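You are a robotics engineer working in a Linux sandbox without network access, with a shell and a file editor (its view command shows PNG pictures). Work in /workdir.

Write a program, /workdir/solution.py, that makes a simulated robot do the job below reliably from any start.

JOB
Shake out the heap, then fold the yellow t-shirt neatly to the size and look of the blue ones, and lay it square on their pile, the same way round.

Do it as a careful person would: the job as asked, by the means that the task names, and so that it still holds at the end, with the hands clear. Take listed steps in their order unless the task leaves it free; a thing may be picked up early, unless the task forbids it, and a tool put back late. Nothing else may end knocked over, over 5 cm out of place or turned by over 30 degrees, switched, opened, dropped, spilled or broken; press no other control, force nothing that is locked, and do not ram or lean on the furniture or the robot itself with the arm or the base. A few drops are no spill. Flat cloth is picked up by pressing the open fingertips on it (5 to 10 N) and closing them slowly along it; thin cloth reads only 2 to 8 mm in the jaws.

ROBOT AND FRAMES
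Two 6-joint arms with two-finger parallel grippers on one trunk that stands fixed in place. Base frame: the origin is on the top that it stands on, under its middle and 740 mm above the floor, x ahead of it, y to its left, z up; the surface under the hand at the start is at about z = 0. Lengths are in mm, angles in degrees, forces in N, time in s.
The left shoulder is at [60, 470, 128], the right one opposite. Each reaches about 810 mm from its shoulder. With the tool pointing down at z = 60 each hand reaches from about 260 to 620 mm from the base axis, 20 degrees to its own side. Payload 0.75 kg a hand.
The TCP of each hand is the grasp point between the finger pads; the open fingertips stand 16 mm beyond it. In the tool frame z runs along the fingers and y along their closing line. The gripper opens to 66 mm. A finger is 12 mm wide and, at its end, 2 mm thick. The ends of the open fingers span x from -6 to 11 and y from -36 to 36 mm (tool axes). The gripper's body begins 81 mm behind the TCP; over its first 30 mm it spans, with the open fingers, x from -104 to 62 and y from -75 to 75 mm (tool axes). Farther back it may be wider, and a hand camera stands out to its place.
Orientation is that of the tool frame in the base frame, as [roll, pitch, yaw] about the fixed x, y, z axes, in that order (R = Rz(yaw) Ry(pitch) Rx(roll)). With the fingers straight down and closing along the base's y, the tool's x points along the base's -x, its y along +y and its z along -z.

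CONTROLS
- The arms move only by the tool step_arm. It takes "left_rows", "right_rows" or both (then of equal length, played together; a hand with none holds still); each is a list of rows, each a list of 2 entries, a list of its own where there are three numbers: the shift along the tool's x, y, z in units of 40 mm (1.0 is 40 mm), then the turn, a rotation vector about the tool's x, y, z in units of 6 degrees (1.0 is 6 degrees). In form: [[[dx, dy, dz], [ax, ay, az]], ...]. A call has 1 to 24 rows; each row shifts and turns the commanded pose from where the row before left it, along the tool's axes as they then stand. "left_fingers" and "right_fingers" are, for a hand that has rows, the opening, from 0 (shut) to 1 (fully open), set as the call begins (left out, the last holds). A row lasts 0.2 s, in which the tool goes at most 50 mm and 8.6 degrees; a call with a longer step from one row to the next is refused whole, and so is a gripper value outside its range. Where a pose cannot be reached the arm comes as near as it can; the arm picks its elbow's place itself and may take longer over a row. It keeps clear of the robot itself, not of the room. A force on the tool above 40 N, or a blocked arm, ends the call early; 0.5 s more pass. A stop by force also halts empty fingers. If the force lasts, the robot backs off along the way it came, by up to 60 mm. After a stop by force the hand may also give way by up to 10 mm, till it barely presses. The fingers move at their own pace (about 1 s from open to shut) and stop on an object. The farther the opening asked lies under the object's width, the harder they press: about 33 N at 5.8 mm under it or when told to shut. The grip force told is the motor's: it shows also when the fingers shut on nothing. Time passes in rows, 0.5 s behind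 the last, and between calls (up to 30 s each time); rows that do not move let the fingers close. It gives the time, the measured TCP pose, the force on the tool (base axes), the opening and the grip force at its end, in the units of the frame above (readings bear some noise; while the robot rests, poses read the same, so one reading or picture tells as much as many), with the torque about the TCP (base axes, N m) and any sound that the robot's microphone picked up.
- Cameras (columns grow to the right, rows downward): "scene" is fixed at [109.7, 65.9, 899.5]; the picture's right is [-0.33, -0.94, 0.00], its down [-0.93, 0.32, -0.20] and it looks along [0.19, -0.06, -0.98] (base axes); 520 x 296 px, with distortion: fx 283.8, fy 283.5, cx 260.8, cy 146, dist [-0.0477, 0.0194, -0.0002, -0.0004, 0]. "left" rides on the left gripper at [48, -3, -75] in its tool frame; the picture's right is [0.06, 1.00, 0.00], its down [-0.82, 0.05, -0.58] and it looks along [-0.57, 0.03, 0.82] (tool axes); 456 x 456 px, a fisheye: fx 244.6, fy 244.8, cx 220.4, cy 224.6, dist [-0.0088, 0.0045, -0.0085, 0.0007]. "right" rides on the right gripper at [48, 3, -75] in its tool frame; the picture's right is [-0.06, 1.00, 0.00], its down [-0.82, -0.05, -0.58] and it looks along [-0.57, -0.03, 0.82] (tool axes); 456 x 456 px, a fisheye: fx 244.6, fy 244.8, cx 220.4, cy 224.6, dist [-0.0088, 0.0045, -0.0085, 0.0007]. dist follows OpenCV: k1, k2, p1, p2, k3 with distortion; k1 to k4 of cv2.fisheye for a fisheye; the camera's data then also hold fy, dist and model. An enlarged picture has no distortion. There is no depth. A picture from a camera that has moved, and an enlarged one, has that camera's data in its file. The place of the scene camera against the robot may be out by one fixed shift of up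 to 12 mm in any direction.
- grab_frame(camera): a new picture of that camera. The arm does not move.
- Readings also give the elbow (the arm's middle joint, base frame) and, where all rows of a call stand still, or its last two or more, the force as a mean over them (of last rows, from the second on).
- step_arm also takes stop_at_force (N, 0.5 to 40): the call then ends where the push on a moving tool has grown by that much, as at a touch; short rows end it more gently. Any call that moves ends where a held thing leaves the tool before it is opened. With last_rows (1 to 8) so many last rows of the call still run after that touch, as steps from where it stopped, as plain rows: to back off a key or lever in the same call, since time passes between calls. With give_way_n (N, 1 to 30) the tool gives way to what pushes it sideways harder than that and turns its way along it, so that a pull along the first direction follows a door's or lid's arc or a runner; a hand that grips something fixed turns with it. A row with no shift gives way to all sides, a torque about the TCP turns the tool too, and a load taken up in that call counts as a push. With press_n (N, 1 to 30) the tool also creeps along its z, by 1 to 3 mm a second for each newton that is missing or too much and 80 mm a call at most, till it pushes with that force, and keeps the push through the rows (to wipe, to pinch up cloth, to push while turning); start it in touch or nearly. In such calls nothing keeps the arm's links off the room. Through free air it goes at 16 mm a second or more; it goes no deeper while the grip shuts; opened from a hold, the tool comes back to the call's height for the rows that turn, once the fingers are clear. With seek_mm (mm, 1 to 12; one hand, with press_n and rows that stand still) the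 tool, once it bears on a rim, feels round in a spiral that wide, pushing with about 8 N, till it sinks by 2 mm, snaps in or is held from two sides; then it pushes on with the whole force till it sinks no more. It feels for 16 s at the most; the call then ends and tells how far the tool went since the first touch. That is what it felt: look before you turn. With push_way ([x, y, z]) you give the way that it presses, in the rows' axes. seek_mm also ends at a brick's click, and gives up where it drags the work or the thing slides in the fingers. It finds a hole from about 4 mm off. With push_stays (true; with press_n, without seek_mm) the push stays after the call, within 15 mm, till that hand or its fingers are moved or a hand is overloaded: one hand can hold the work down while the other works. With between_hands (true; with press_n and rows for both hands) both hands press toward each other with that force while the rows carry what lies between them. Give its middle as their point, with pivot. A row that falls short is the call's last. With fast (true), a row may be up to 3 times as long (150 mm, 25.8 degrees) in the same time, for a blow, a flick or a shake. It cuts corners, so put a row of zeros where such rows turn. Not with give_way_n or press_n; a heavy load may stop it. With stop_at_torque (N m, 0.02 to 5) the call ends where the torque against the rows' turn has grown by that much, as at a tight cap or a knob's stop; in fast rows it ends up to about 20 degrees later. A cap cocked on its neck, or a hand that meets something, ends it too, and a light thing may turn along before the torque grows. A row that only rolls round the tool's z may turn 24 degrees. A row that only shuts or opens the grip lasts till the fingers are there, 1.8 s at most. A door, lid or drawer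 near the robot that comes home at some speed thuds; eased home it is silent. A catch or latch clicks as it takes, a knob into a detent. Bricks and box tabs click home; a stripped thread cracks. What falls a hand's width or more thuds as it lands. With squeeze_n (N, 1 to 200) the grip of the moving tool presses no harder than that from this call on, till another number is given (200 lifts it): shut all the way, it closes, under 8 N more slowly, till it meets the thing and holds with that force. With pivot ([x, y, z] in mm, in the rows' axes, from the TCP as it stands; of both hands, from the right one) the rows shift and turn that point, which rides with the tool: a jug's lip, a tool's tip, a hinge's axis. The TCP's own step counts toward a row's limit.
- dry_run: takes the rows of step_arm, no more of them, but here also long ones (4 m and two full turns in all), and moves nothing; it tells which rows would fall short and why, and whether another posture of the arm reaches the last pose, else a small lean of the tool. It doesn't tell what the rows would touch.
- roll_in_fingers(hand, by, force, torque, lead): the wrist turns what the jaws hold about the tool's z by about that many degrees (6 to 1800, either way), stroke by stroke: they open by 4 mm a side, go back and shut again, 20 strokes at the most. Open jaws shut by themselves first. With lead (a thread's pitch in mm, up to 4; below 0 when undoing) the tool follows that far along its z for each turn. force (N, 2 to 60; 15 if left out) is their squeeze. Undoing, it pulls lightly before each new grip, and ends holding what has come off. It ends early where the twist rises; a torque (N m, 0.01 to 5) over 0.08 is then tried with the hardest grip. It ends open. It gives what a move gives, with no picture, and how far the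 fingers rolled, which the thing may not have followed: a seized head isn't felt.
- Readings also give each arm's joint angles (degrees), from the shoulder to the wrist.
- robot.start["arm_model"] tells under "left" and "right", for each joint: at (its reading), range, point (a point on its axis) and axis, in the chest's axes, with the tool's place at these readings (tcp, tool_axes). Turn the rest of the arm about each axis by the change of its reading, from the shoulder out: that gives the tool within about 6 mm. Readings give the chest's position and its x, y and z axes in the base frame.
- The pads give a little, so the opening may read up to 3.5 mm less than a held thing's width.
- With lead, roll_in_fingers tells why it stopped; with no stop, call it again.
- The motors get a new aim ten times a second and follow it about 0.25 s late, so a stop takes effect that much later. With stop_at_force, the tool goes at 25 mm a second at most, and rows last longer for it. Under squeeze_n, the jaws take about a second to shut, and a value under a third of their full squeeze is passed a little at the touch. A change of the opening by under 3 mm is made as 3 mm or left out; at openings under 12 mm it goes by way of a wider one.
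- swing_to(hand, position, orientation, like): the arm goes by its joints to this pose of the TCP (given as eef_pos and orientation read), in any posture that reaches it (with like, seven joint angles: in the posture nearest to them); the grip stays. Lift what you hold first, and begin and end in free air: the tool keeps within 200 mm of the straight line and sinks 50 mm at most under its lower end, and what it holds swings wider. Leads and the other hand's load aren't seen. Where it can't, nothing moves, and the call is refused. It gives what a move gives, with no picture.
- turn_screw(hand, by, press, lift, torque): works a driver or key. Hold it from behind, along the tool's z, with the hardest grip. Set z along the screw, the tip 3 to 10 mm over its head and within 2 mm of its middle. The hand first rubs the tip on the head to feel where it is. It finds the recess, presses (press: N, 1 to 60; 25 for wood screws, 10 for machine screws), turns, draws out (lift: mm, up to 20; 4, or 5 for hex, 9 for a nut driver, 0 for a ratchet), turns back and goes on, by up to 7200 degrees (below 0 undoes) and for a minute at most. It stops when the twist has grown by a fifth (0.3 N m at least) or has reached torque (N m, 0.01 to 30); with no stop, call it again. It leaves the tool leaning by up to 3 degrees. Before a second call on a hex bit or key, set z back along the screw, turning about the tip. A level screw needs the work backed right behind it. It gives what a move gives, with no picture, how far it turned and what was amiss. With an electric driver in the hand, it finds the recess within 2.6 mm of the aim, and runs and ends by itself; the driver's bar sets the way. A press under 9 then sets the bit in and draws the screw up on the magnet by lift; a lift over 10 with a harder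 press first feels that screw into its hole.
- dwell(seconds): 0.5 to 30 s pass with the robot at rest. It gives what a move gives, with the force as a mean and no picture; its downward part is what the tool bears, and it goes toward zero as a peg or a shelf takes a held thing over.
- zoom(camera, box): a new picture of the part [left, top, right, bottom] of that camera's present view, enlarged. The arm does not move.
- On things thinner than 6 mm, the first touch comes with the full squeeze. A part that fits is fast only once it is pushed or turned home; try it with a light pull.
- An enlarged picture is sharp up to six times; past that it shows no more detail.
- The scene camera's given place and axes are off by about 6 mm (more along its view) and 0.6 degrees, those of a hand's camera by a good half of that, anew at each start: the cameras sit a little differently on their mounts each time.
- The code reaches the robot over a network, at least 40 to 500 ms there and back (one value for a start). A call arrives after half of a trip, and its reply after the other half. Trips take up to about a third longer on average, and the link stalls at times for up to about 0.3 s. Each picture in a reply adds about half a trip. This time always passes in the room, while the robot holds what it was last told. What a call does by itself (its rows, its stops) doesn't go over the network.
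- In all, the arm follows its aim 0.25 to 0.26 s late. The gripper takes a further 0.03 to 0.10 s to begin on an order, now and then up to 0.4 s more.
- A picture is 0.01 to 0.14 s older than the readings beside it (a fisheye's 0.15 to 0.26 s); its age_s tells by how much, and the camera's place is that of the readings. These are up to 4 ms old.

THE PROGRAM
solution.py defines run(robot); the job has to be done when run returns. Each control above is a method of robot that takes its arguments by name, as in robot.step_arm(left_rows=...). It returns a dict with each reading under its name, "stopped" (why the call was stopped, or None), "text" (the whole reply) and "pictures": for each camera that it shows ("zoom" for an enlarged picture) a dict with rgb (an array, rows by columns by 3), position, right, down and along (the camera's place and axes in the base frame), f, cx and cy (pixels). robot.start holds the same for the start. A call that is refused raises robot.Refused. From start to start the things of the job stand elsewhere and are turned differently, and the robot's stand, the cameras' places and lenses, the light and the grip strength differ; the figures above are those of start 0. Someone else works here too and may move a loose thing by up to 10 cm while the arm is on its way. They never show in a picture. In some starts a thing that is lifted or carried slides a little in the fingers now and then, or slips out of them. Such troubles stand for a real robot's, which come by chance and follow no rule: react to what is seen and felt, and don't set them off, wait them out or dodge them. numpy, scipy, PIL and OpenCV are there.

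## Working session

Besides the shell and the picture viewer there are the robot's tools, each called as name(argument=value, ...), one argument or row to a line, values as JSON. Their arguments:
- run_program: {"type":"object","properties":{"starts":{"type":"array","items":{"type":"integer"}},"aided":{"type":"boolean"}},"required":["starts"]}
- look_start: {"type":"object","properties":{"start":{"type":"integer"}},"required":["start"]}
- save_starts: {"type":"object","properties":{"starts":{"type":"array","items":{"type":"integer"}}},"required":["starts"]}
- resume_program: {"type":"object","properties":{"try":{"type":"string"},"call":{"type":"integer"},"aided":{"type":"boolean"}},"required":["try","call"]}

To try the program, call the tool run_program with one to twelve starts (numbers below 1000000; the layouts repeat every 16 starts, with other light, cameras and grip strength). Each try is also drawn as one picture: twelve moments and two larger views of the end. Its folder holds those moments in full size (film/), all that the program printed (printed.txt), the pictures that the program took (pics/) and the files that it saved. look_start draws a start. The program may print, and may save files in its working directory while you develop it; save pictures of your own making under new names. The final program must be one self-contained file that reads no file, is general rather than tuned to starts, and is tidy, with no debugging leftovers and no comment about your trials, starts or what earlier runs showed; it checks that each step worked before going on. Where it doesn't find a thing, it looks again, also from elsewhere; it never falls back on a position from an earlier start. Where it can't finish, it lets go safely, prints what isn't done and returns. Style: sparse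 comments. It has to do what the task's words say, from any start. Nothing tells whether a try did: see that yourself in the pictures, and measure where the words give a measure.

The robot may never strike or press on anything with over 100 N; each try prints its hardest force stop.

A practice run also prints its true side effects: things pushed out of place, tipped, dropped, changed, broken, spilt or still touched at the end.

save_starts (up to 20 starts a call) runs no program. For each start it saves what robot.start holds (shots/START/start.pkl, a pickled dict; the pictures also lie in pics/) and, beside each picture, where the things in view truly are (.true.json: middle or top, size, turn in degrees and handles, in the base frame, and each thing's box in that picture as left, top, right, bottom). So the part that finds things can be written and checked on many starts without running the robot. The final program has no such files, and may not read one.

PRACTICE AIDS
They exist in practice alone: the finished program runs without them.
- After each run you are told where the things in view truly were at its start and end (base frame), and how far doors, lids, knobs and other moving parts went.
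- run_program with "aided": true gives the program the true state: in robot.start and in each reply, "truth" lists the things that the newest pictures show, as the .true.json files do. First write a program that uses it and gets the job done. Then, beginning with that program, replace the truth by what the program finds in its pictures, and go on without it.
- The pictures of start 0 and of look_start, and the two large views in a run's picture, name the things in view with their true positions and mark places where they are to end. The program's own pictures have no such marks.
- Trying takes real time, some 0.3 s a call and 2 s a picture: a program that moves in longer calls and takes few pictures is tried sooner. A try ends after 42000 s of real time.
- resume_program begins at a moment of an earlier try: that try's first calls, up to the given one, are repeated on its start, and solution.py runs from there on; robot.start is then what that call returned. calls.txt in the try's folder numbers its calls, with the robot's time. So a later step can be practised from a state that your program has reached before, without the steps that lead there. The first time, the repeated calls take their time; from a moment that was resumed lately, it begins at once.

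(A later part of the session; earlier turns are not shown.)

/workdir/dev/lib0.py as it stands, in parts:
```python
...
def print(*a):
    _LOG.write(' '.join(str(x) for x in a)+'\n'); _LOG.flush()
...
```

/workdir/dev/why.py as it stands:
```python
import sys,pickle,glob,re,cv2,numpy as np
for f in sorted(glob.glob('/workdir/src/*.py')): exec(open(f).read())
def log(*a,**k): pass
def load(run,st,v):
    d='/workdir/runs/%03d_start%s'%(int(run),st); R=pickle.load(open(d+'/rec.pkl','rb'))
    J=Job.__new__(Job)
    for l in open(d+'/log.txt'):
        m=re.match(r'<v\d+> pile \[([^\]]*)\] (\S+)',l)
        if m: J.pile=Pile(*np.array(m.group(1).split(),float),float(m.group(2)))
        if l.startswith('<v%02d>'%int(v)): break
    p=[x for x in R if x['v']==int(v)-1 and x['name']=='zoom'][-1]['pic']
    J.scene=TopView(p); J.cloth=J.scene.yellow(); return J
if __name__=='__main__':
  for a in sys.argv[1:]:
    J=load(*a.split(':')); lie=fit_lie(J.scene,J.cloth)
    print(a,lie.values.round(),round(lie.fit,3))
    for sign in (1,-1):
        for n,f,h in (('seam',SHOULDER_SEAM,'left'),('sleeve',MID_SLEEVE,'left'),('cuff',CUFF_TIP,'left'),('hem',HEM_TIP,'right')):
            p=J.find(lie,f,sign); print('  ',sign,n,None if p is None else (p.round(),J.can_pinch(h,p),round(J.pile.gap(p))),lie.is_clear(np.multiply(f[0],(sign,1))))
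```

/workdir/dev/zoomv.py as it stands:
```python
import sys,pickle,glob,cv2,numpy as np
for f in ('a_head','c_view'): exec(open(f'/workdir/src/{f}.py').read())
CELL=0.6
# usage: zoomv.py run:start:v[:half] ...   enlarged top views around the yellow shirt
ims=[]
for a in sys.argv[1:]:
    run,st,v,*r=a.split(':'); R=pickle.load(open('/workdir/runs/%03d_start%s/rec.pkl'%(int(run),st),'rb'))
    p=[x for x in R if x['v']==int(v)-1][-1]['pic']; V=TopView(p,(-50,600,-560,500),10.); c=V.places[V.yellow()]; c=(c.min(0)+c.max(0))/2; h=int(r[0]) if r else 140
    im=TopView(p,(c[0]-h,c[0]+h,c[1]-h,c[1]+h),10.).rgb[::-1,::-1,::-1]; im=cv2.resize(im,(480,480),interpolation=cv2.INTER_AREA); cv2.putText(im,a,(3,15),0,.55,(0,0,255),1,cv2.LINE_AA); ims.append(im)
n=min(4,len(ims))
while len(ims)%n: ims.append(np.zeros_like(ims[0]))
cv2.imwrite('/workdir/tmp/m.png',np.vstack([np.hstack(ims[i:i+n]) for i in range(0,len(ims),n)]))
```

View /workdir/tmp/m.png

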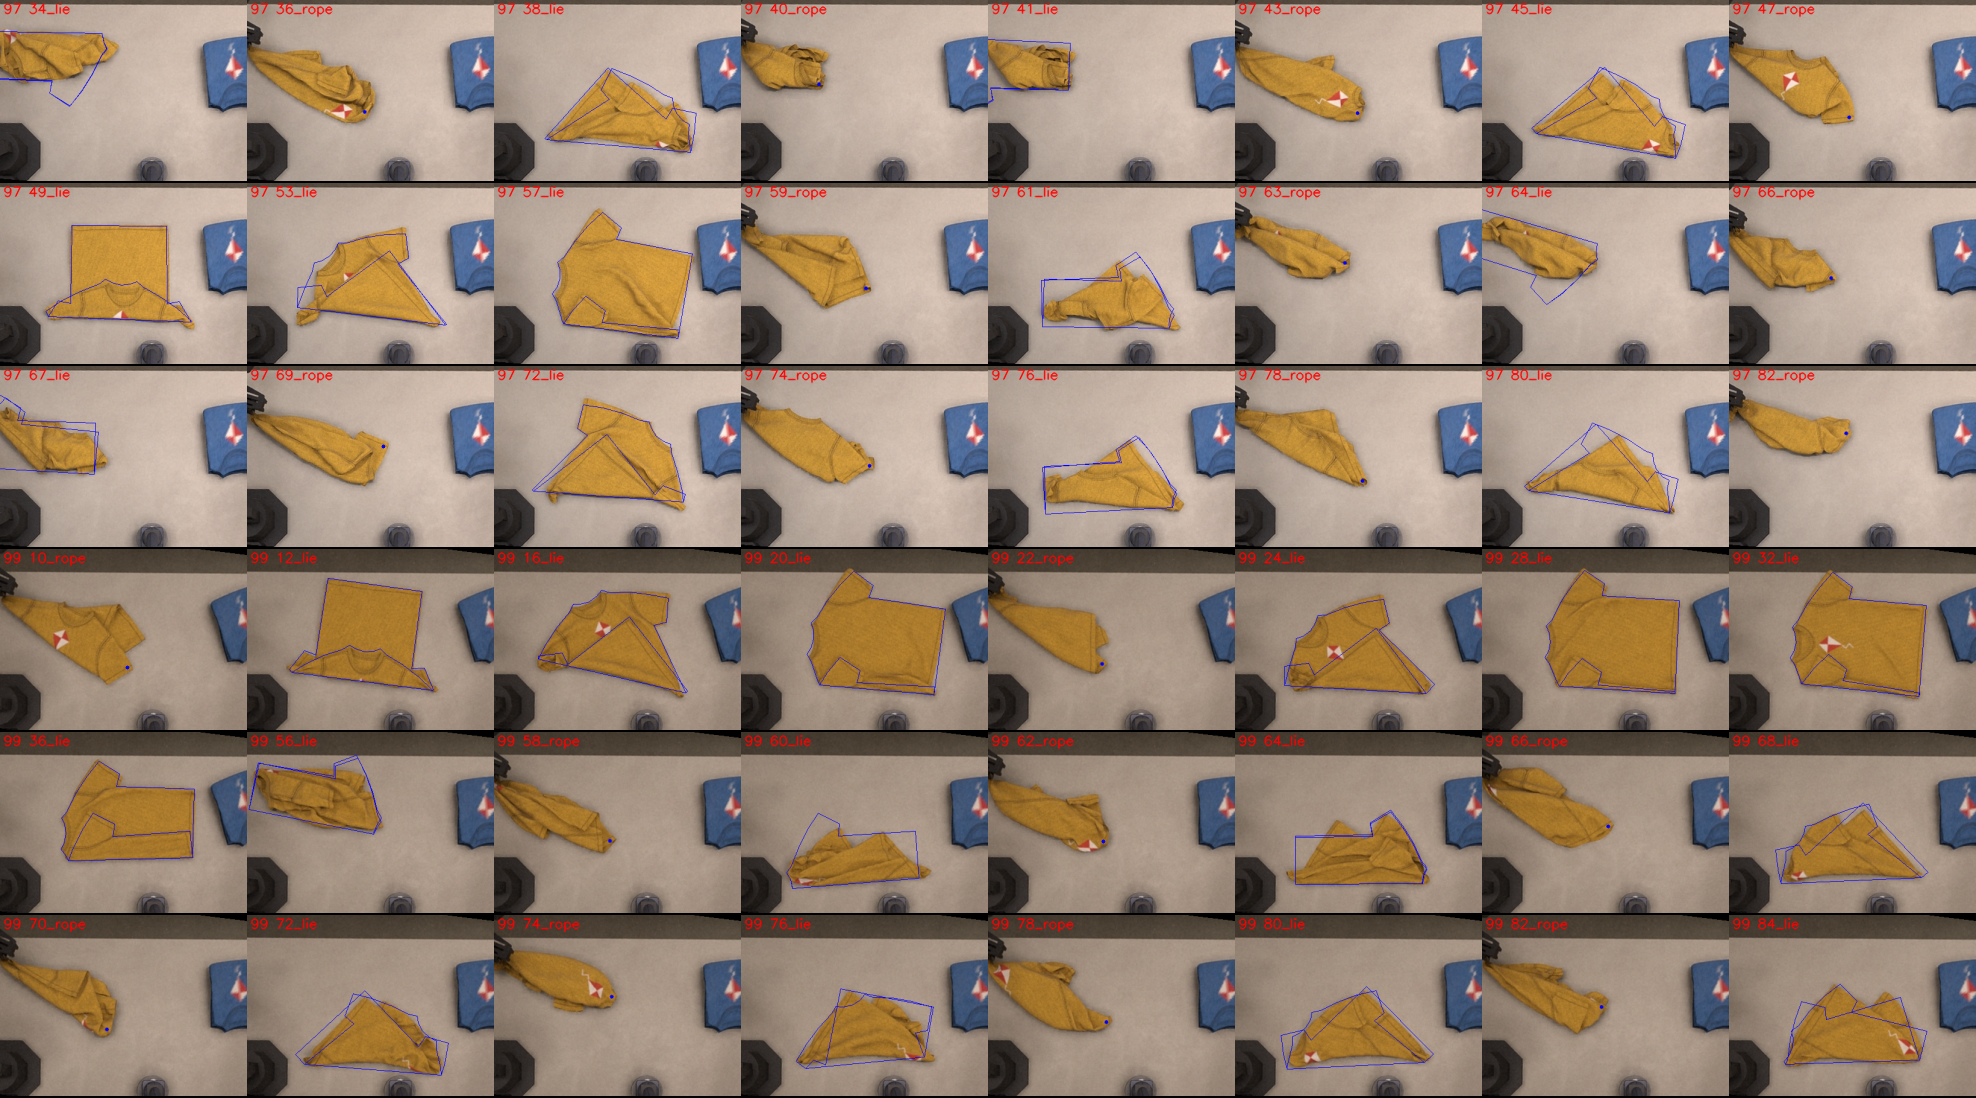

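```bash
cd /workdir; grep -A1 "rope\|> lie" runs/042_start99/log.txt | grep -v "^--" | sed -n '25,62p' | cut -c1-150 | sed "s/'lies_open.*//; s/False.*//"; python3 dev/zoomv.py 42:99:56:280 42:99:58:280 42:99:60:280 42:99:62:280 42:99:64:280 42:99:70:280 42:99:74:280 42:99:84:280 42:97:36:280 42:97:38:280 42:97:43:280 42:97:61:280
```

```text
<v32> lie [252.  73. 266. 358. 138.] 0.968 True True [([325.0, -299.0, 31.0], 21.0), ([317.0, -307.0, 10.0], 18.0)]
    truth {'own_corners': [[96, -126, 11], [387, -149, 2], [502, 182, 4], [229, 208, 8]], 'neck': [260, 284, 2], 
<v36> lie [238.  76. 269.   3.  81.] 0.975 True 
    truth {'own_corners': [[378, -140, 6], [241, -125, 6], [308, 217, 12], [483, 192, 1]], 'neck': [245, 289, 2], 
<v56> lie [283. 278.  80. 179.   4.] 0.789 
    truth {'own_corners': [[365, 86, 3], [430, 140, 5], [389, 376, 1], [338, 227, 33]], 'neck': [332, 426, 13], 
<v58> rope [218. 115.] 410
    truth {'own_corners': [[240, 146, 10], [306, 160, 17], [316, 354, 28], [227, 336, 5]], 'neck': [390, 446, 2], 
<v60> lie [ 77. 124. 274. 360.  -0.] 0.706 
    truth {'own_corners': [[158, -49, 20], [209, -5, 2], [115, 165, 20], [259, 186, 2]], 'neck': [177, 282, 18], 
<v62> rope [216. 116.] 406
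    truth {'own_corners': [[348, 479, 16], [363, 426, 5], [213, 199, 1], [353, 137, 17]], 'neck': [275, 132, 12], 
<v64> lie [ 78.  81.  90. 180.   3.] 0.822 
    truth {'own_corners': [[118, 263, 2], [194, 235, 2], [306, 3, 6], [226, -9, 13]], 'neck': [170, -77, 6], 
<v66> rope [267.  81.] 414
    truth {'own_corners': [[234, 207, 17], [221, 143, 6], [378, 242, 23], [358, 392, 3]], 'neck': [421, 429, 20], 
<v68> lie [ 89. 105. 232.  41.   4.] 0.756 
    truth {'own_corners': [[257, -2, 2], [140, -80, 2], [307, 159, 4], [230, 232, 5]], 'neck': [165, 271, 20], 
<v70> rope [199. 145.] 387
    truth {'own_corners': [[331, 333, 37], [395, 443, 43], [289, 241, 1], [254, 122, 44]], 'neck': [272, 159, 4], 
<v72> lie [ 63.  76.  43. 223.  -2.] 0.78 
    truth {'own_corners': [[244, 178, 2], [124, 262, 14], [293, 47, 6], [152, -62, 62]], 'neck': [148, -88, 6], 
<v74> rope [308. 109.] 378
    truth {'own_corners': [[341, 398, 2], [417, 474, 26], [271, 212, 1], [360, 138, 8]], 'neck': [298, 179, 7], 
<v76> lie [ 92.  54. 202.  74.   0.] 0.756 
    truth {'own_corners': [[264, 198, 2], [126, 263, 13], [313, 44, 5], [215, -84, 34]], 'neck': [166, -75, 4], 
<v78> rope [225. 107.] 412
    truth {'own_corners': [[287, 260, 5], [262, 188, 2], [395, 226, 1], [316, 401, 8]], 'neck': [394, 413, 9], 
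<v80> lie [ 78. 105. 315. 318.   0.] 0.745 
    truth {'own_corners': [[251, -4, 5], [185, -78, 2], [309, 119, 6], [225, 244, 5]], 'neck': [172, 255, 19], 
<v82> rope [274. 102.] 391
    truth {'own_corners': [[418, 330, 2], [406, 416, 8], [260, 149, 45], [277, 218, 1]], 'neck': [261, 116, 32], 
<v84> lie [ 92.  90. 256.  16.   1.] 0.858 
    truth {'own_corners': [[272, 227, 5], [170, 267, 5], [226, 19, 1], [322, -21, 6]], 'neck': [128, -55, 27], 
<v86> rope [308. 107.] 380
    truth {'own_corners': [[382, 463, 14], [355, 397, 2], [303, 98, 25], [295, 251, 1]], 'neck': [253, 158, 7], 
<v88> lie [115.  55. 117. 148.  30.] 0.876 
    truth {'own_corners': [[136, 271, 2], [218, 198, 2], [79, -129, 6], [372, 68, 4]], 'neck': [196, -110, 25], 
```

View /workdir/tmp/m.png

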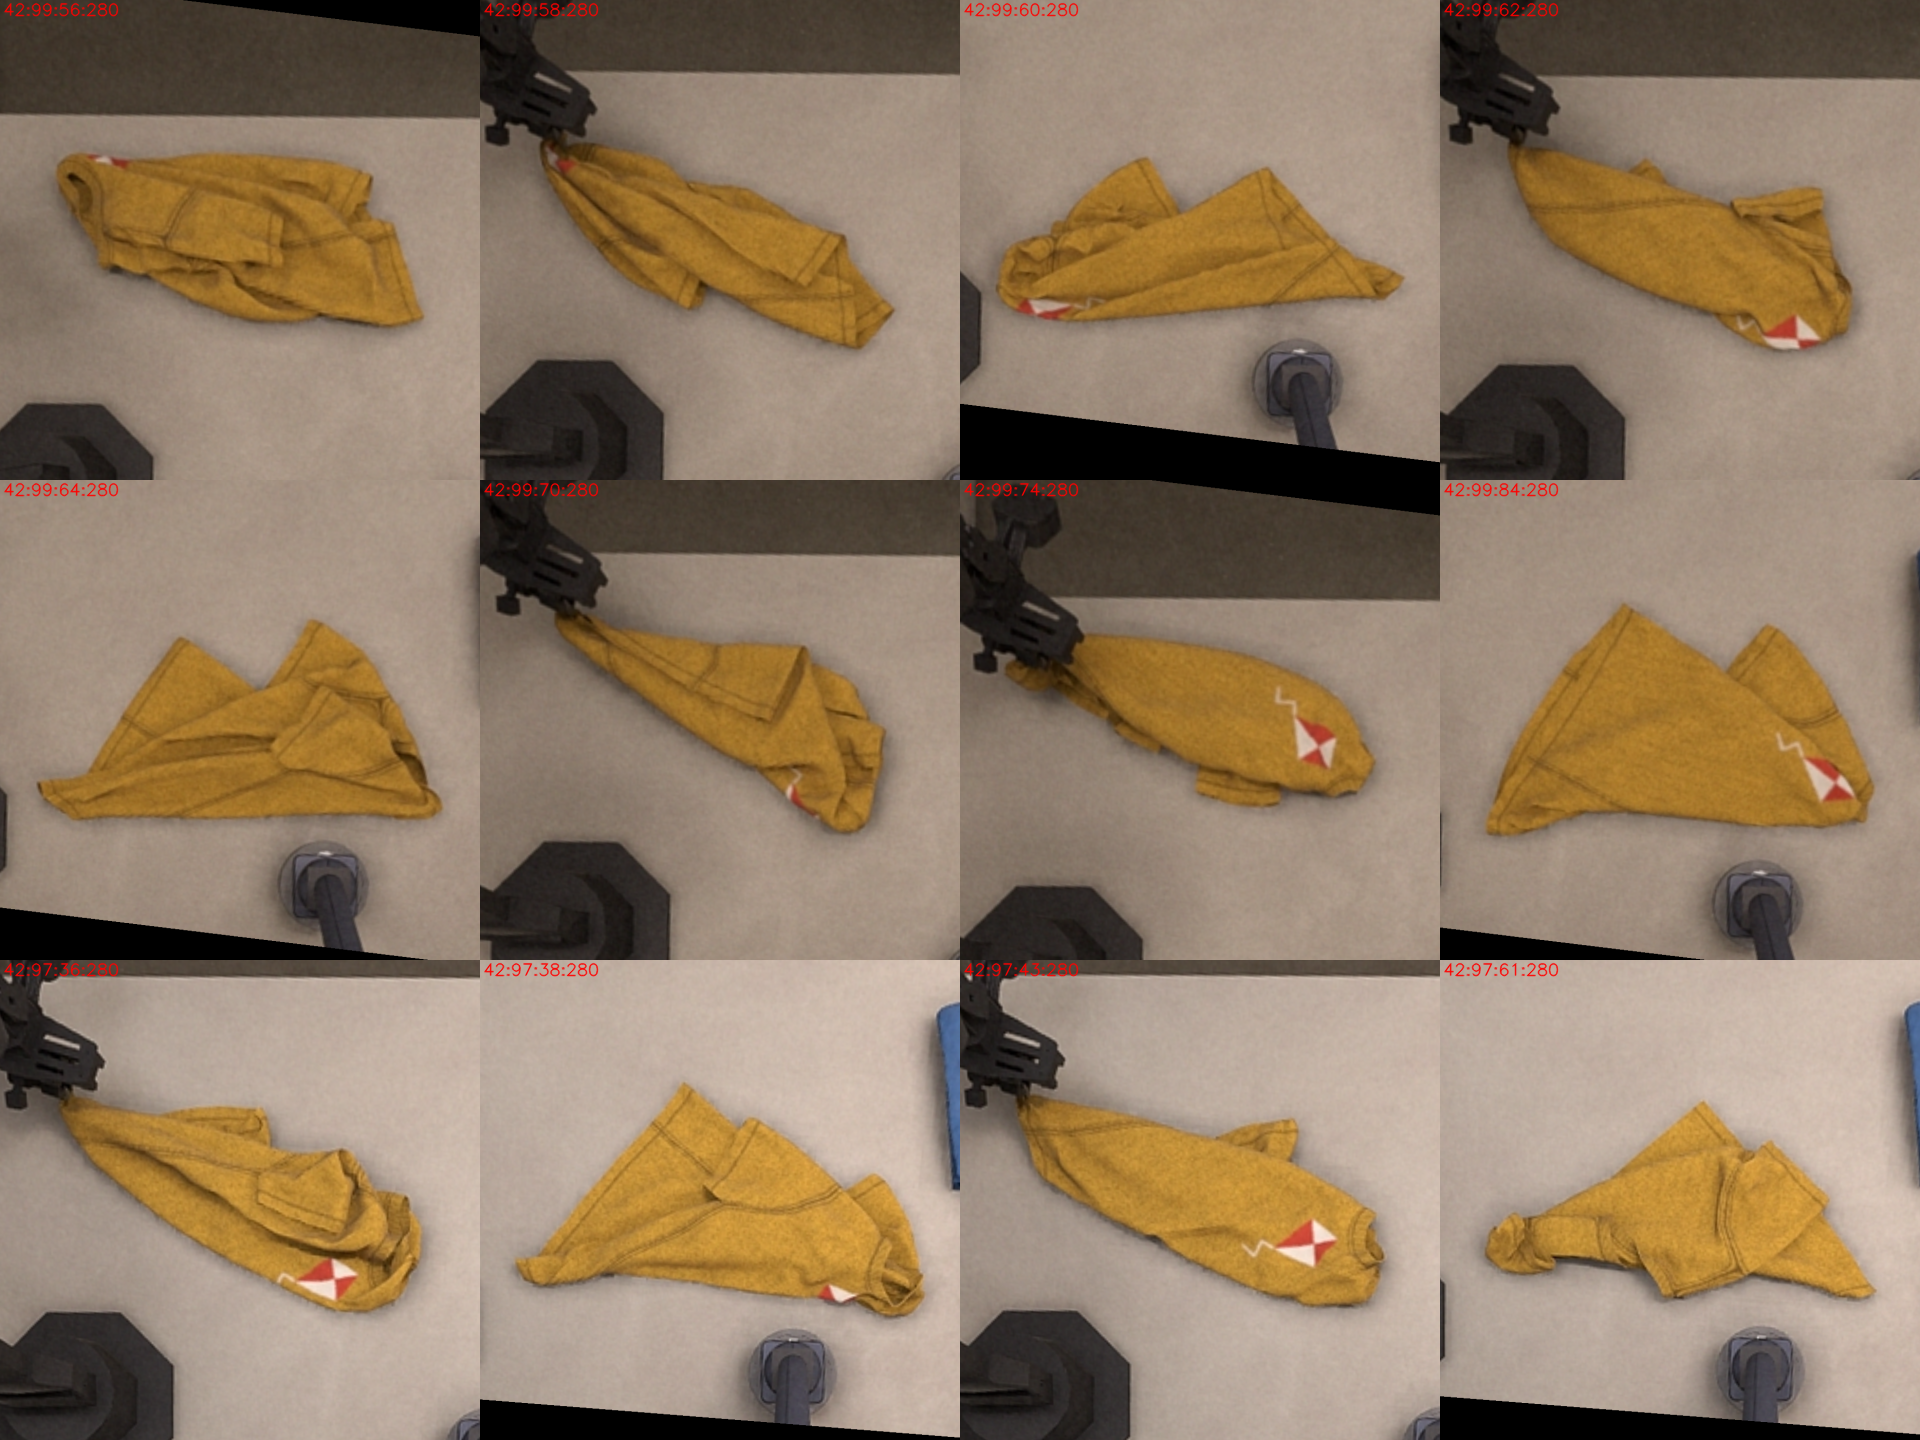

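```bash
cd /workdir; cat > dev/collect.py <<'E'
import sys,pickle,glob,re,cv2,numpy as np,ast
for f in sorted(glob.glob('/workdir/src/*.py')): exec(open(f).read())
D=[]
for run in sys.argv[1:]:
  for d in sorted(glob.glob('/workdir/runs/%03d_*'%int(run)),key=lambda d:int(d.split('start')[-1])):
    try: R=pickle.load(open(d+'/rec.pkl','rb'))
    except Exception: continue
    cur=None; prev='start'; pile=None
    for l in open(d+'/log.txt'):
        m=re.match(r'<v\d+> pile \[([^\]]*)\] (\S+)',l)
        if m: pile=(*np.array(m.group(1).split(),float),float(m.group(2)))
        m=re.match(r'<v(\d+)> lie \[(.*)\] ([\d.]+) (True|False) (\w+)',l)
        if m:
            v=int(m.group(1)); r=[x for x in R if x['v']==v-1 and x['name']=='zoom'][-1]
            Y=next((t for t in r['truth'] or [] if 'yellow' in t['name']),None)
            new=dict(id=f"{int(run)}:{d.split('start')[-1]}:{v}",values=np.array(m.group(2).split(),float),fit=float(m.group(3)),flat=m.group(4)=='True',pic=r['pic'],truth=Y,prev=prev,pile=pile,act=None,grip=None,next=None,rope=None)
            if cur: cur['next']=(new['fit'],new['values'],new['flat'])
            cur=new; D.append(new); prev='same'; continue
        if cur is None:
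            if '> laid' in l: prev='pile'
            continue
        m=re.match(r'<v\d+> sight left \[([^\]]*)\]',l)
        if m and cur['grip'] is None: cur['grip']=np.array(m.group(1).split(),float)
        if '> rope' in l:
            cur['act']='rope'; cur['rope']=int(l.split()[-1]); prev='slant' if cur['rope']>=370 else 'drop'
            v=int(re.match(r'<v(\d+)',l).group(1)); r=[x for x in R if x['v']==v-1 and x['name']=='zoom'][-1]
            cur['ropeid']=f"{int(run)}:{d.split('start')[-1]}:{v}"; cur['ropepic']=r['pic']; cur['ropetruth']=next((t for t in r['truth'] or [] if 'yellow' in t['name']),None); cur['end']=np.array(re.search(r'\[([^\]]*)\]',l).group(1).split(),float)
        if '> lay ' in l: cur['act']='lay'; prev='lay'
        if '> strip' in l: cur['act']='fold'; cur=None; prev='strip'
pickle.dump(D,open('/workdir/tmp/D.pkl','wb')); print(len(D))
E
python3 dev/collect.py 31 32 33 34 36 37 38 41 42; cat > tmp/st.py <<'E'
import pickle,numpy as np,collections
D=pickle.load(open('/workdir/tmp/D.pkl','rb'))
def kind(n):
    if n is None: return 'none'
    f,v,_=n; a=v[2]%360
    if f<0.8 or abs(v[4])<20: return 'bad'
    if 195<a<240: return 'diag'
    if 115<a<160: return 'mirror'
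    if a<15 or a>345: return 'ss'
    return 'other'
def what(p,T):
    C=np.array(T['own_corners'])[:,:2]; d=np.linalg.norm(C-p,axis=1); n=np.linalg.norm(np.array(T['neck'][:2])-p)
    return d[:2].min(),d[2:].min(),n
S=collections.defaultdict(collections.Counter)
for d in D:
    if d['act']=='rope' and d['truth'] and d['ropetruth']:
        h,s,n=what(np.array([422,465.]),d['ropetruth']); h2,s2,n2=what(d['end'],d['ropetruth'])
        g='tip' if s<45 else 'hem' if h<40 else 'sleeve' if s<90 else 'neck' if n<80 else 'hem~' if h<90 else 'else'
        e='tip' if s2<45 else 'hem' if h2<35 else 'sleeve' if s2<90 and s2<h2 else 'neck' if n2<80 else 'hem~' if h2<90 else 'else'
        k='drop' if d['rope']<370 else kind(d['next'])
        S[g,e][k]+=1; S['prev',d['prev']][k]+=1; S['g',g][k]+=1
for k in sorted(S): print(k,dict(S[k]))
E
python3 tmp/st.py; grep -B6 -A3 "44 N" runs/042_start99/log.txt | head -14 | cut -c1-170;  grep -A16 "<v32> half" runs/042_start104/log.txt | grep -v truth | cut -c1-170; python3 dev/why.py 42:97:57 42:99:20 42:108:55 42:108:63 41:82:18 | grep -v "sleeve\|cuff"
```

```text
638
('else', 'else') {'bad': 1}
('else', 'hem') {'other': 1, 'bad': 1}
('else', 'hem~') {'bad': 1}
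('else', 'sleeve') {'drop': 2}
('else', 'tip') {'ss': 1}
('g', 'else') {'other': 1, 'bad': 3, 'drop': 2, 'ss': 1}
('g', 'hem') {'other': 1, 'none': 1, 'bad': 9, 'drop': 3, 'mirror': 10}
('g', 'hem~') {'mirror': 5, 'ss': 2, 'drop': 6, 'bad': 7}
('g', 'neck') {'bad': 6, 'other': 2}
('g', 'sleeve') {'diag': 8, 'bad': 7, 'drop': 4, 'ss': 1}
('g', 'tip') {'diag': 89, 'ss': 18, 'bad': 18, 'drop': 4, 'other': 1}
('hem', 'else') {'drop': 2, 'bad': 1}
('hem', 'neck') {'other': 1, 'drop': 1, 'bad': 2}
('hem', 'sleeve') {'mirror': 1, 'bad': 3}
('hem', 'tip') {'none': 1, 'bad': 3, 'mirror': 9}
('hem~', 'else') {'bad': 1}
('hem~', 'neck') {'mirror': 1, 'ss': 2}
('hem~', 'sleeve') {'bad': 2, 'drop': 2}
('hem~', 'tip') {'mirror': 4, 'drop': 4, 'bad': 4}
('neck', 'hem') {'bad': 2, 'other': 1}
('neck', 'hem~') {'bad': 4, 'other': 1}
('prev', 'drop') {'mirror': 3, 'bad': 5, 'drop': 6, 'ss': 1}
('prev', 'lay') {'diag': 15, 'bad': 10, 'none': 1}
('prev', 'pile') {'bad': 8, 'diag': 2, 'ss': 1, 'mirror': 6}
('prev', 'same') {'drop': 2, 'ss': 1}
('prev', 'slant') {'ss': 11, 'diag': 22, 'other': 5, 'drop': 10, 'bad': 22, 'mirror': 4}
('prev', 'start') {'diag': 58, 'ss': 8, 'bad': 5, 'drop': 1}
('prev', 'strip') {'mirror': 2}
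('sleeve', 'hem') {'drop': 1, 'diag': 6}
('sleeve', 'hem~') {'bad': 4}
('sleeve', 'tip') {'diag': 2, 'bad': 3, 'ss': 1, 'drop': 3}
('tip', 'hem') {'diag': 77, 'bad': 4, 'other': 1}
('tip', 'hem~') {'diag': 9, 'bad': 1}
('tip', 'sleeve') {'drop': 1}
('tip', 'tip') {'ss': 18, 'bad': 13, 'drop': 3, 'diag': 3}
  [466 t=965.2 +9] 11r  L[261 499 183] F[-5 -1 -2] w23.5 g0.1 R[ 277 -504  214] F[-3  1 -3] w22.8 g0.1 
  [467 t=967.3 +1] 2r  L[262 499 183] F[-5  0 -4] w39.5 g0.1 R[ 278 -504  215] F[0 0 0] w39.8 g0.1 
<v96> pile [ 304. -286.] 5 0.944 1.0 [([310.0, -274.0, 31.0], 6.0), ([298.0, -280.0, 10.0], 4.0)]
push 0 12 -1
  [469 t=972.4 +2] 20r  R[ 132 -288  112] F[0 0 2] w65.8 g0.1 
  [471 t=974.9 +1] 7r  R[ 135 -266   21] F[-1  1  3] w65.8 g0.0 
  [472 t=976.1 +1] 4r  R[ 150 -267   21] F[ 2 -2  2] w65.8 g0.2 stopped in row 4 (right hand): the force on the tool passed its limit at 44 N (the readings are from after
SETBACK stopped in row 4 (right hand): the force on the tool passed its limit at 44 N (the readings are from after the stop); the commanded pose is now the measured one
  [473 t=977.6 +1] 2r  L[262 499 184] F[ 0 -1  0] w39.5 g0.0 R[ 149 -268   20] F[ 1 -3  0] w39.8 g0.0 
  [474 t=982.3 +2] 20r  R[ 277 -496  220] F[-2  2 -2] w39.8 g0.0 
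<v97> pile [ 303. -285.] 5 0.945 1.0 [([310.0, -274.0, 31.0], 6.0), ([298.0, -280.0, 10.0], 4.0)]
<v32> half 226 [177, 161] 2.6 -79
  [124 t=255.0 +4] 15r  L[225   2  53] F[ 1 -2  3] w45.8 g0.1 R[331  23  59] F[-4 -7  0] w46.0 g0.2 
<v33> sight left [211.  11.] [ 9.69661461 -4.68782094] 0.99 [ -0.5 -10.    3.4]
<v34> sight right [311.  37.] [ 0.10467191 -1.99725907] 0.998 [ -1.2 -11.9   5.5]
  [127 t=257.7 +12] 4r  L[194   0  26] F[ 1 -2  2] w45.8 g0.1 R[322  26  33] F[2 2 4] w46.0 g0.0 
  [128 t=259.3 +26] 4r P L[194   2  20] F[-1 -6 10] w45.3 g0.1 R[322  26  28] F[ 8  7 11] w46.0 g0.1 
  [129 t=261.2 +38] 5r P L[191  24  15] F[ 0 -9  2] w3.0 g33.1 R[318  48  31] F[-4 -7  7] w6.7 g33.1 
SETBACK the left hand has not got all the cloth
  [130 t=263.0 +34] 2r  L[190  32  20] F[-1  4 10] w38.2 g0.1 R[317  48  28] F[ -6 -13   4] w39.6 g0.1 
  [131 t=266.8 +23] 15r  L[251 500 182] F[-3 -2 -3] w40.0 g0.1 R[ 264 -505  226] F[ 0  0 -3] w39.6 g0.0 
<v35> half 227 [177, 158] 2.5 -79
<v36> pile [ 240. -172.] 1 0.983 0.94 [([244.0, -175.0, 31.0], 1.0), ([234.0, -178.0, 10.0], -2.0)]
  [134 t=270.7 +2] 11r  R[ 235 -140  367] F[-2 -6 -7] w39.6 g0.0 
  [136 t=273.9 +2] 9r  R[ 267 -508  229] F[1 2 3] w39.6 g0.0 
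<v37> bare [ 231. -177.] -1 0.938
42:97:57 [227.  79. 260. 362. 138.] 0.953
   1 seam (array([134., 258.]), True, 465) True
   1 hem None True
   -1 seam (array([391., 210.]), True, 386) True
   -1 hem (array([ 326., -146.]), False, 38) True
42:99:20 [254.  56. 262.   3. 140.] 0.965
   1 seam (array([151., 229.]), True, 476) True
   1 hem None True
   -1 seam (array([411., 193.]), True, 391) True
   -1 hem (array([ 366., -168.]), False, 29) True
42:108:55 [226.  69. 258.   9. 112.] 0.95
   1 seam (array([139., 258.]), True, 479) True
   1 hem None False
   -1 seam (array([394., 200.]), True, 394) True
   -1 hem (array([ 321., -163.]), False, 36) True
42:108:63 [253.  53. 256.   4. 145.] 0.956
   1 seam (array([164., 236.]), True, 452) True
   1 hem None True
   -1 seam (array([429., 177.]), True, 369) True
   -1 hem (array([ 339., -178.]), False, 21) True
41:82:18 [241.   8. 265. 362. 128.] 0.978
   1 seam None True
   1 hem (array([ 195., -189.]), True, 118) True
   -1 seam (array([391., 153.]), True, 405) True
   -1 hem (array([ 369., -211.]), False, 40) True
```

```bash
cd /workdir && wc -l src/*.py && cat dev/build.sh && cat src/a_head.py src/b_arms.py
```

```text
   42 src/a_head.py
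  176 src/b_arms.py
  104 src/c_view.py
  121 src/d_shirt.py
   60 src/d_tpile.py
  236 src/e_hands.py
  176 src/e_open.py
   80 src/f_fold.py
  211 src/g_stack.py
   88 src/h_job.py
 1294 total
#!/bin/bash
cd /workdir; cat src/a_head.py dev/devlog.py src/[b-y]_*.py dev/xc.py dev/$1.py > solution.py
"""Shake out a heaped yellow t-shirt, fold it like the blue ones and lay it on their pile.

Lengths are in mm and angles in degrees, in the base frame. Places of a hand are those of its fingertips.
"""
import cv2
import numpy as np
from scipy import ndimage, optimize, stats
from scipy.spatial.transform import Rotation

HANDS = ("left", "right")
SIDES = {"left": 1, "right": -1}
TIME_LIMIT = 1400.0


class Setback(Exception):
    """A step did not work; the hands let go and the robot looks again."""


class Miss(Setback):
    """A grip did not come about, and the shirt lies undisturbed."""


def unit(v):
    v = np.asarray(v, float)
    return v / (np.linalg.norm(v) + 1e-9)


def heading(v):
    return np.degrees(np.arctan2(v[1], v[0]))


def along(angle):
    return np.array([np.cos(np.radians(angle)), np.sin(np.radians(angle))])


def wrap(angle, period=360.0):
    return (angle + period / 2) % period - period / 2


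def distance(a, b):
    return float(np.linalg.norm(np.asarray(a)[:2] - np.asarray(b)[:2]))


# ---------------------------------------------------------------- arms

SHOULDER = {"left": np.array([60.0, 470.0, 128.0]), "right": np.array([60.0, -470.0, 128.0])}
UPPER_ARM, FOREARM, WRIST_TO_TIP, TCP_TO_TIP = 306.0, 300.0, 216.0, 16.0
LONGEST_SPAN = 588.0
ROW_TURN, ROLL_RANGE = 8.2, 167.0
UPRIGHT = dict.fromkeys(HANDS, (0.0, 0.0))
PARK = {"left": (270.0, 500.0, 170.0), "right": (270.0, -500.0, 210.0)}


def bearing(hand, tips):
    d = np.asarray(tips, float)[..., :2] - SHOULDER[hand][:2]
    return np.degrees(np.arctan2(d[..., 1], d[..., 0]))


def free_yaw(hand, place, angle):
    """The angle as a yaw within the wrist's range at that place."""
    return float(bearing(hand, place) + wrap(angle - bearing(hand, place)))


def tool_axis(leans):
    """The fingers' direction for a lean: a level vector that points where the tips point, its length in degrees."""
    angle = np.linalg.norm(leans, axis=-1, keepdims=True) + 1e-9
    return np.concatenate([leans / angle * np.sin(np.radians(angle)), -np.cos(np.radians(angle))], axis=-1)


def posture(hand, tips, axis):
    """Shoulder-to-wrist length, the upper arm's rise and the forearm's direction for these fingertips."""
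    wrist = tips - SHOULDER[hand] - WRIST_TO_TIP * axis
    out, span = np.linalg.norm(wrist[..., :2], axis=-1), np.linalg.norm(wrist, axis=-1)
    cosine = (UPPER_ARM ** 2 + span ** 2 - FOREARM ** 2) / (2 * UPPER_ARM * span)
    rise = np.arctan2(wrist[..., 2], out) + np.arccos(np.clip(cosine, -1, 1))
    elbow = UPPER_ARM * np.concatenate([wrist[..., :2] * (np.cos(rise) / out)[..., None], np.sin(rise)[..., None]], -1)
    return span, np.degrees(rise), (wrist - elbow) / FOREARM


def reaching_leans(hand, tips, wanted=(0.0, 0.0)):
    """The wanted leans, with as much outward lean added as each place needs; NaN where none reaches it."""
    tips = np.atleast_2d(tips)
    leans = np.reshape(wanted, (-1, 1, 2)) + np.arange(131.0)[:, None] * along(bearing(hand, tips)).T[:, None]
    axis = tool_axis(leans)
    span, rise, forearm = posture(hand, tips[:, None], axis)
    ok = (span < LONGEST_SPAN) & (rise > 13) & (np.sum(forearm * axis, axis=-1) > -0.45)
    return np.where(ok.any(1)[:, None], leans[np.arange(len(tips)), ok.argmax(1)], np.nan)


def tool_poses(hand, tips, leans, yaws, twists):
    """TCP places and tool rotations for rows of fingertip places, leans, yaws and small extra turns."""
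    out, toward, axis = bearing(hand, tips), np.degrees(np.arctan2(leans[:, 1], leans[:, 0])), tool_axis(leans)

    def turned(yaw):
        return Rotation.from_euler("ZYZ", np.c_[toward, 180 - np.linalg.norm(leans, axis=1), toward - yaw], degrees=True)

    hinge, closing = np.cross(posture(hand, tips, axis)[2], axis), turned(out).apply([0, 1, 0])
    roll = np.degrees(np.arctan2(np.sum(np.cross(hinge, closing) * axis, axis=1), np.sum(hinge * closing, axis=1)))
    middle = out + np.clip(wrap(roll, 180), -60, 60)
    turns = Rotation.from_rotvec(twists) * turned(np.clip(yaws, middle - ROLL_RANGE, middle + ROLL_RANGE))
    return tips - turns.apply([0, 0, TCP_TO_TIP]), turns


class Arms:
    """Moves the fingertips along ways given in the scene camera's frame."""

    def __init__(self, robot):
        self.robot = robot
        self.readings = dict(robot.start)
        self.offset = {h: np.zeros(3) for h in HANDS}
        self.command = {h: self.pose(h) for h in HANDS}
        self.yaw = {h: heading(-self.pose(h)[1].apply([1, 0, 0])) for h in HANDS}
        self.lean = {h: np.zeros(2) for h in HANDS}
        self.berth = 202.0

    def pose(self, hand):
        return (np.array(self.readings[hand + "_eef_pos"], float),
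                Rotation.from_euler("xyz", self.readings[hand + "_orientation"], degrees=True))

    def tip(self, hand, commanded=False):
        tcp, turn = self.command[hand] if commanded else self.pose(hand)
        return tcp + turn.apply([0, 0, TCP_TO_TIP]) - self.offset[hand]

    def lag(self, hand):
        """How far the soft joints leave the fingertips behind their command."""
        return self.tip(hand, True) - self.tip(hand)

    def width(self, hand):
        return self.readings[hand + "_grip_width"]

    def clock(self):
        return self.readings["time_s"]

    def play(self, poses, fingers=None, **options):
        count = len(next(iter(poses.values())))
        for first in range(0, count, 24):
            call = dict(options)
            for hand, path in poses.items():
                call[hand + "_rows"] = [self._row(hand, *pose) for pose in path[first:first + 24]]
                if fingers is not None:
                    call[hand + "_fingers"] = fingers
            try:
                reply = self.robot.step_arm(**call)
            except self.robot.Refused as refusal:
                reply = {"stopped": f"refused: {refusal}"}
            self.readings.update(reply)
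            trouble = reply["stopped"] or next((k for k in reply if "out of reach" in k), None)
            for hand in poses:
                if trouble or "press_n" in options or np.linalg.norm(self.lag(hand)) > 40:
                    self.command[hand] = self.pose(hand)
            if trouble:
                raise Setback(trouble)

    def _row(self, hand, tcp, turn):
        last_tcp, last_turn = self.command[hand]
        self.command[hand] = (tcp, turn)
        return [(last_turn.inv().apply(tcp - last_tcp) / 40).tolist(),
                ((last_turn.inv() * turn).as_rotvec(degrees=True) / 6).tolist()]

    def stay(self, hands, rows=1, fingers=None, **options):
        self.play({h: [self.command[h]] * rows for h in hands}, fingers, **options)

    def round_base(self, hand, tips, leans):
        """The places, moved outward as far as the fingers and the gripper need to pass the arm's own base."""
        nearest = np.interp(tips[:, 2:], (0, 120, 260), (self.berth, 175, 130))
        for back in (0, 100):
            out = (tips - back * tool_axis(leans) - SHOULDER[hand]) * (1, 1, 0)
            tips = tips + out * np.maximum(nearest / np.linalg.norm(out, axis=1, keepdims=True) - 1, 0)
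        return tips

    def move(self, ways, yaws=None, fingers=None, pace=48.0, rest=0, leans=None, **options):
        """Take each hand through its list of places, in step, turning it to its yaw on the way."""
        ways = {h: np.vstack([self.tip(h, True), way]) + self.offset[h] for h, way in ways.items()}
        legs = np.max([np.linalg.norm(np.diff(way, axis=0), axis=1) for way in ways.values()], axis=0)
        knots = np.r_[0, np.cumsum(legs + 0.01)]
        share = np.linspace(0, 1, int(knots[-1] / 6) + 20)
        tracks, effort = {}, 1e-6
        for hand, way in ways.items():
            tips = np.stack([np.interp(share * knots[-1], knots, column) for column in way.T], axis=1)
            wanted = self.lean[hand] + np.outer(share, (leans or self.lean)[hand] - self.lean[hand])
            tips[1:] = self.round_base(hand, tips, wanted)[1:]
            lean = reaching_leans(hand, tips, wanted)
            beyond = np.isnan(lean[:, 0])
            if beyond[len(beyond) // 4:].any():
                raise Setback(f"the {hand} hand cannot reach {way[-1].round()}")
            lean[beyond] = lean[~beyond][0]
            yaw = self.yaw[hand] + share * ((yaws or self.yaw)[hand] - self.yaw[hand])
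            first = tool_poses(hand, tips[:1], lean[:1], yaw[:1], np.zeros((1, 3)))[1][0]
            twists = np.outer(1 - share, (self.command[hand][1] * first.inv()).as_rotvec())
            tracks[hand] = np.c_[tips, lean, yaw, twists]
            tcps, turns = tool_poses(hand, tips, lean, yaw, twists)
            effort = np.maximum(effort, np.linalg.norm(np.diff(tcps, axis=0), axis=1) / pace)
            effort = np.maximum(effort, np.degrees((turns[:-1].inv() * turns[1:]).magnitude()) / ROW_TURN)
        effort = np.r_[0, np.cumsum(effort)]
        marks = np.r_[np.linspace(0, effort[-1], int(effort[-1]) + 2)[1:], [effort[-1]] * rest]
        poses = {}
        for hand, track in tracks.items():
            rows = np.stack([np.interp(marks, effort, column) for column in track.T], axis=1)
            tcps, turns = tool_poses(hand, rows[:, :3], rows[:, 3:5], rows[:, 5], rows[:, 6:])
            poses[hand] = [(tcps[i], turns[i]) for i in range(len(marks))]
            self.yaw[hand] = rows[-1, 5]
            self.lean[hand] = np.asarray((leans or self.lean)[hand], float)
        self.play(poses, fingers, **options)

    def shake(self, hands, stroke):
        swings = (0.8, 1.0, 0.2, 0.0, 0.8, 1.0, 0.2, 0.0, 0.0)
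        self.play({h: [(self.command[h][0] + k * np.asarray(stroke), self.command[h][1]) for k in swings]
                   for h in hands}, fast=True)

    def park(self, hands=HANDS):
        ways = {}
        for hand in hands:
            x, y, z = self.tip(hand)
            if distance((x, y), PARK[hand]) > 30:
                ways[hand] = [(x, y, max(z, 110)), PARK[hand]]
        if ways:
            self.move(ways, {"left": -30.0, "right": 30.0}, leans=UPRIGHT)
```

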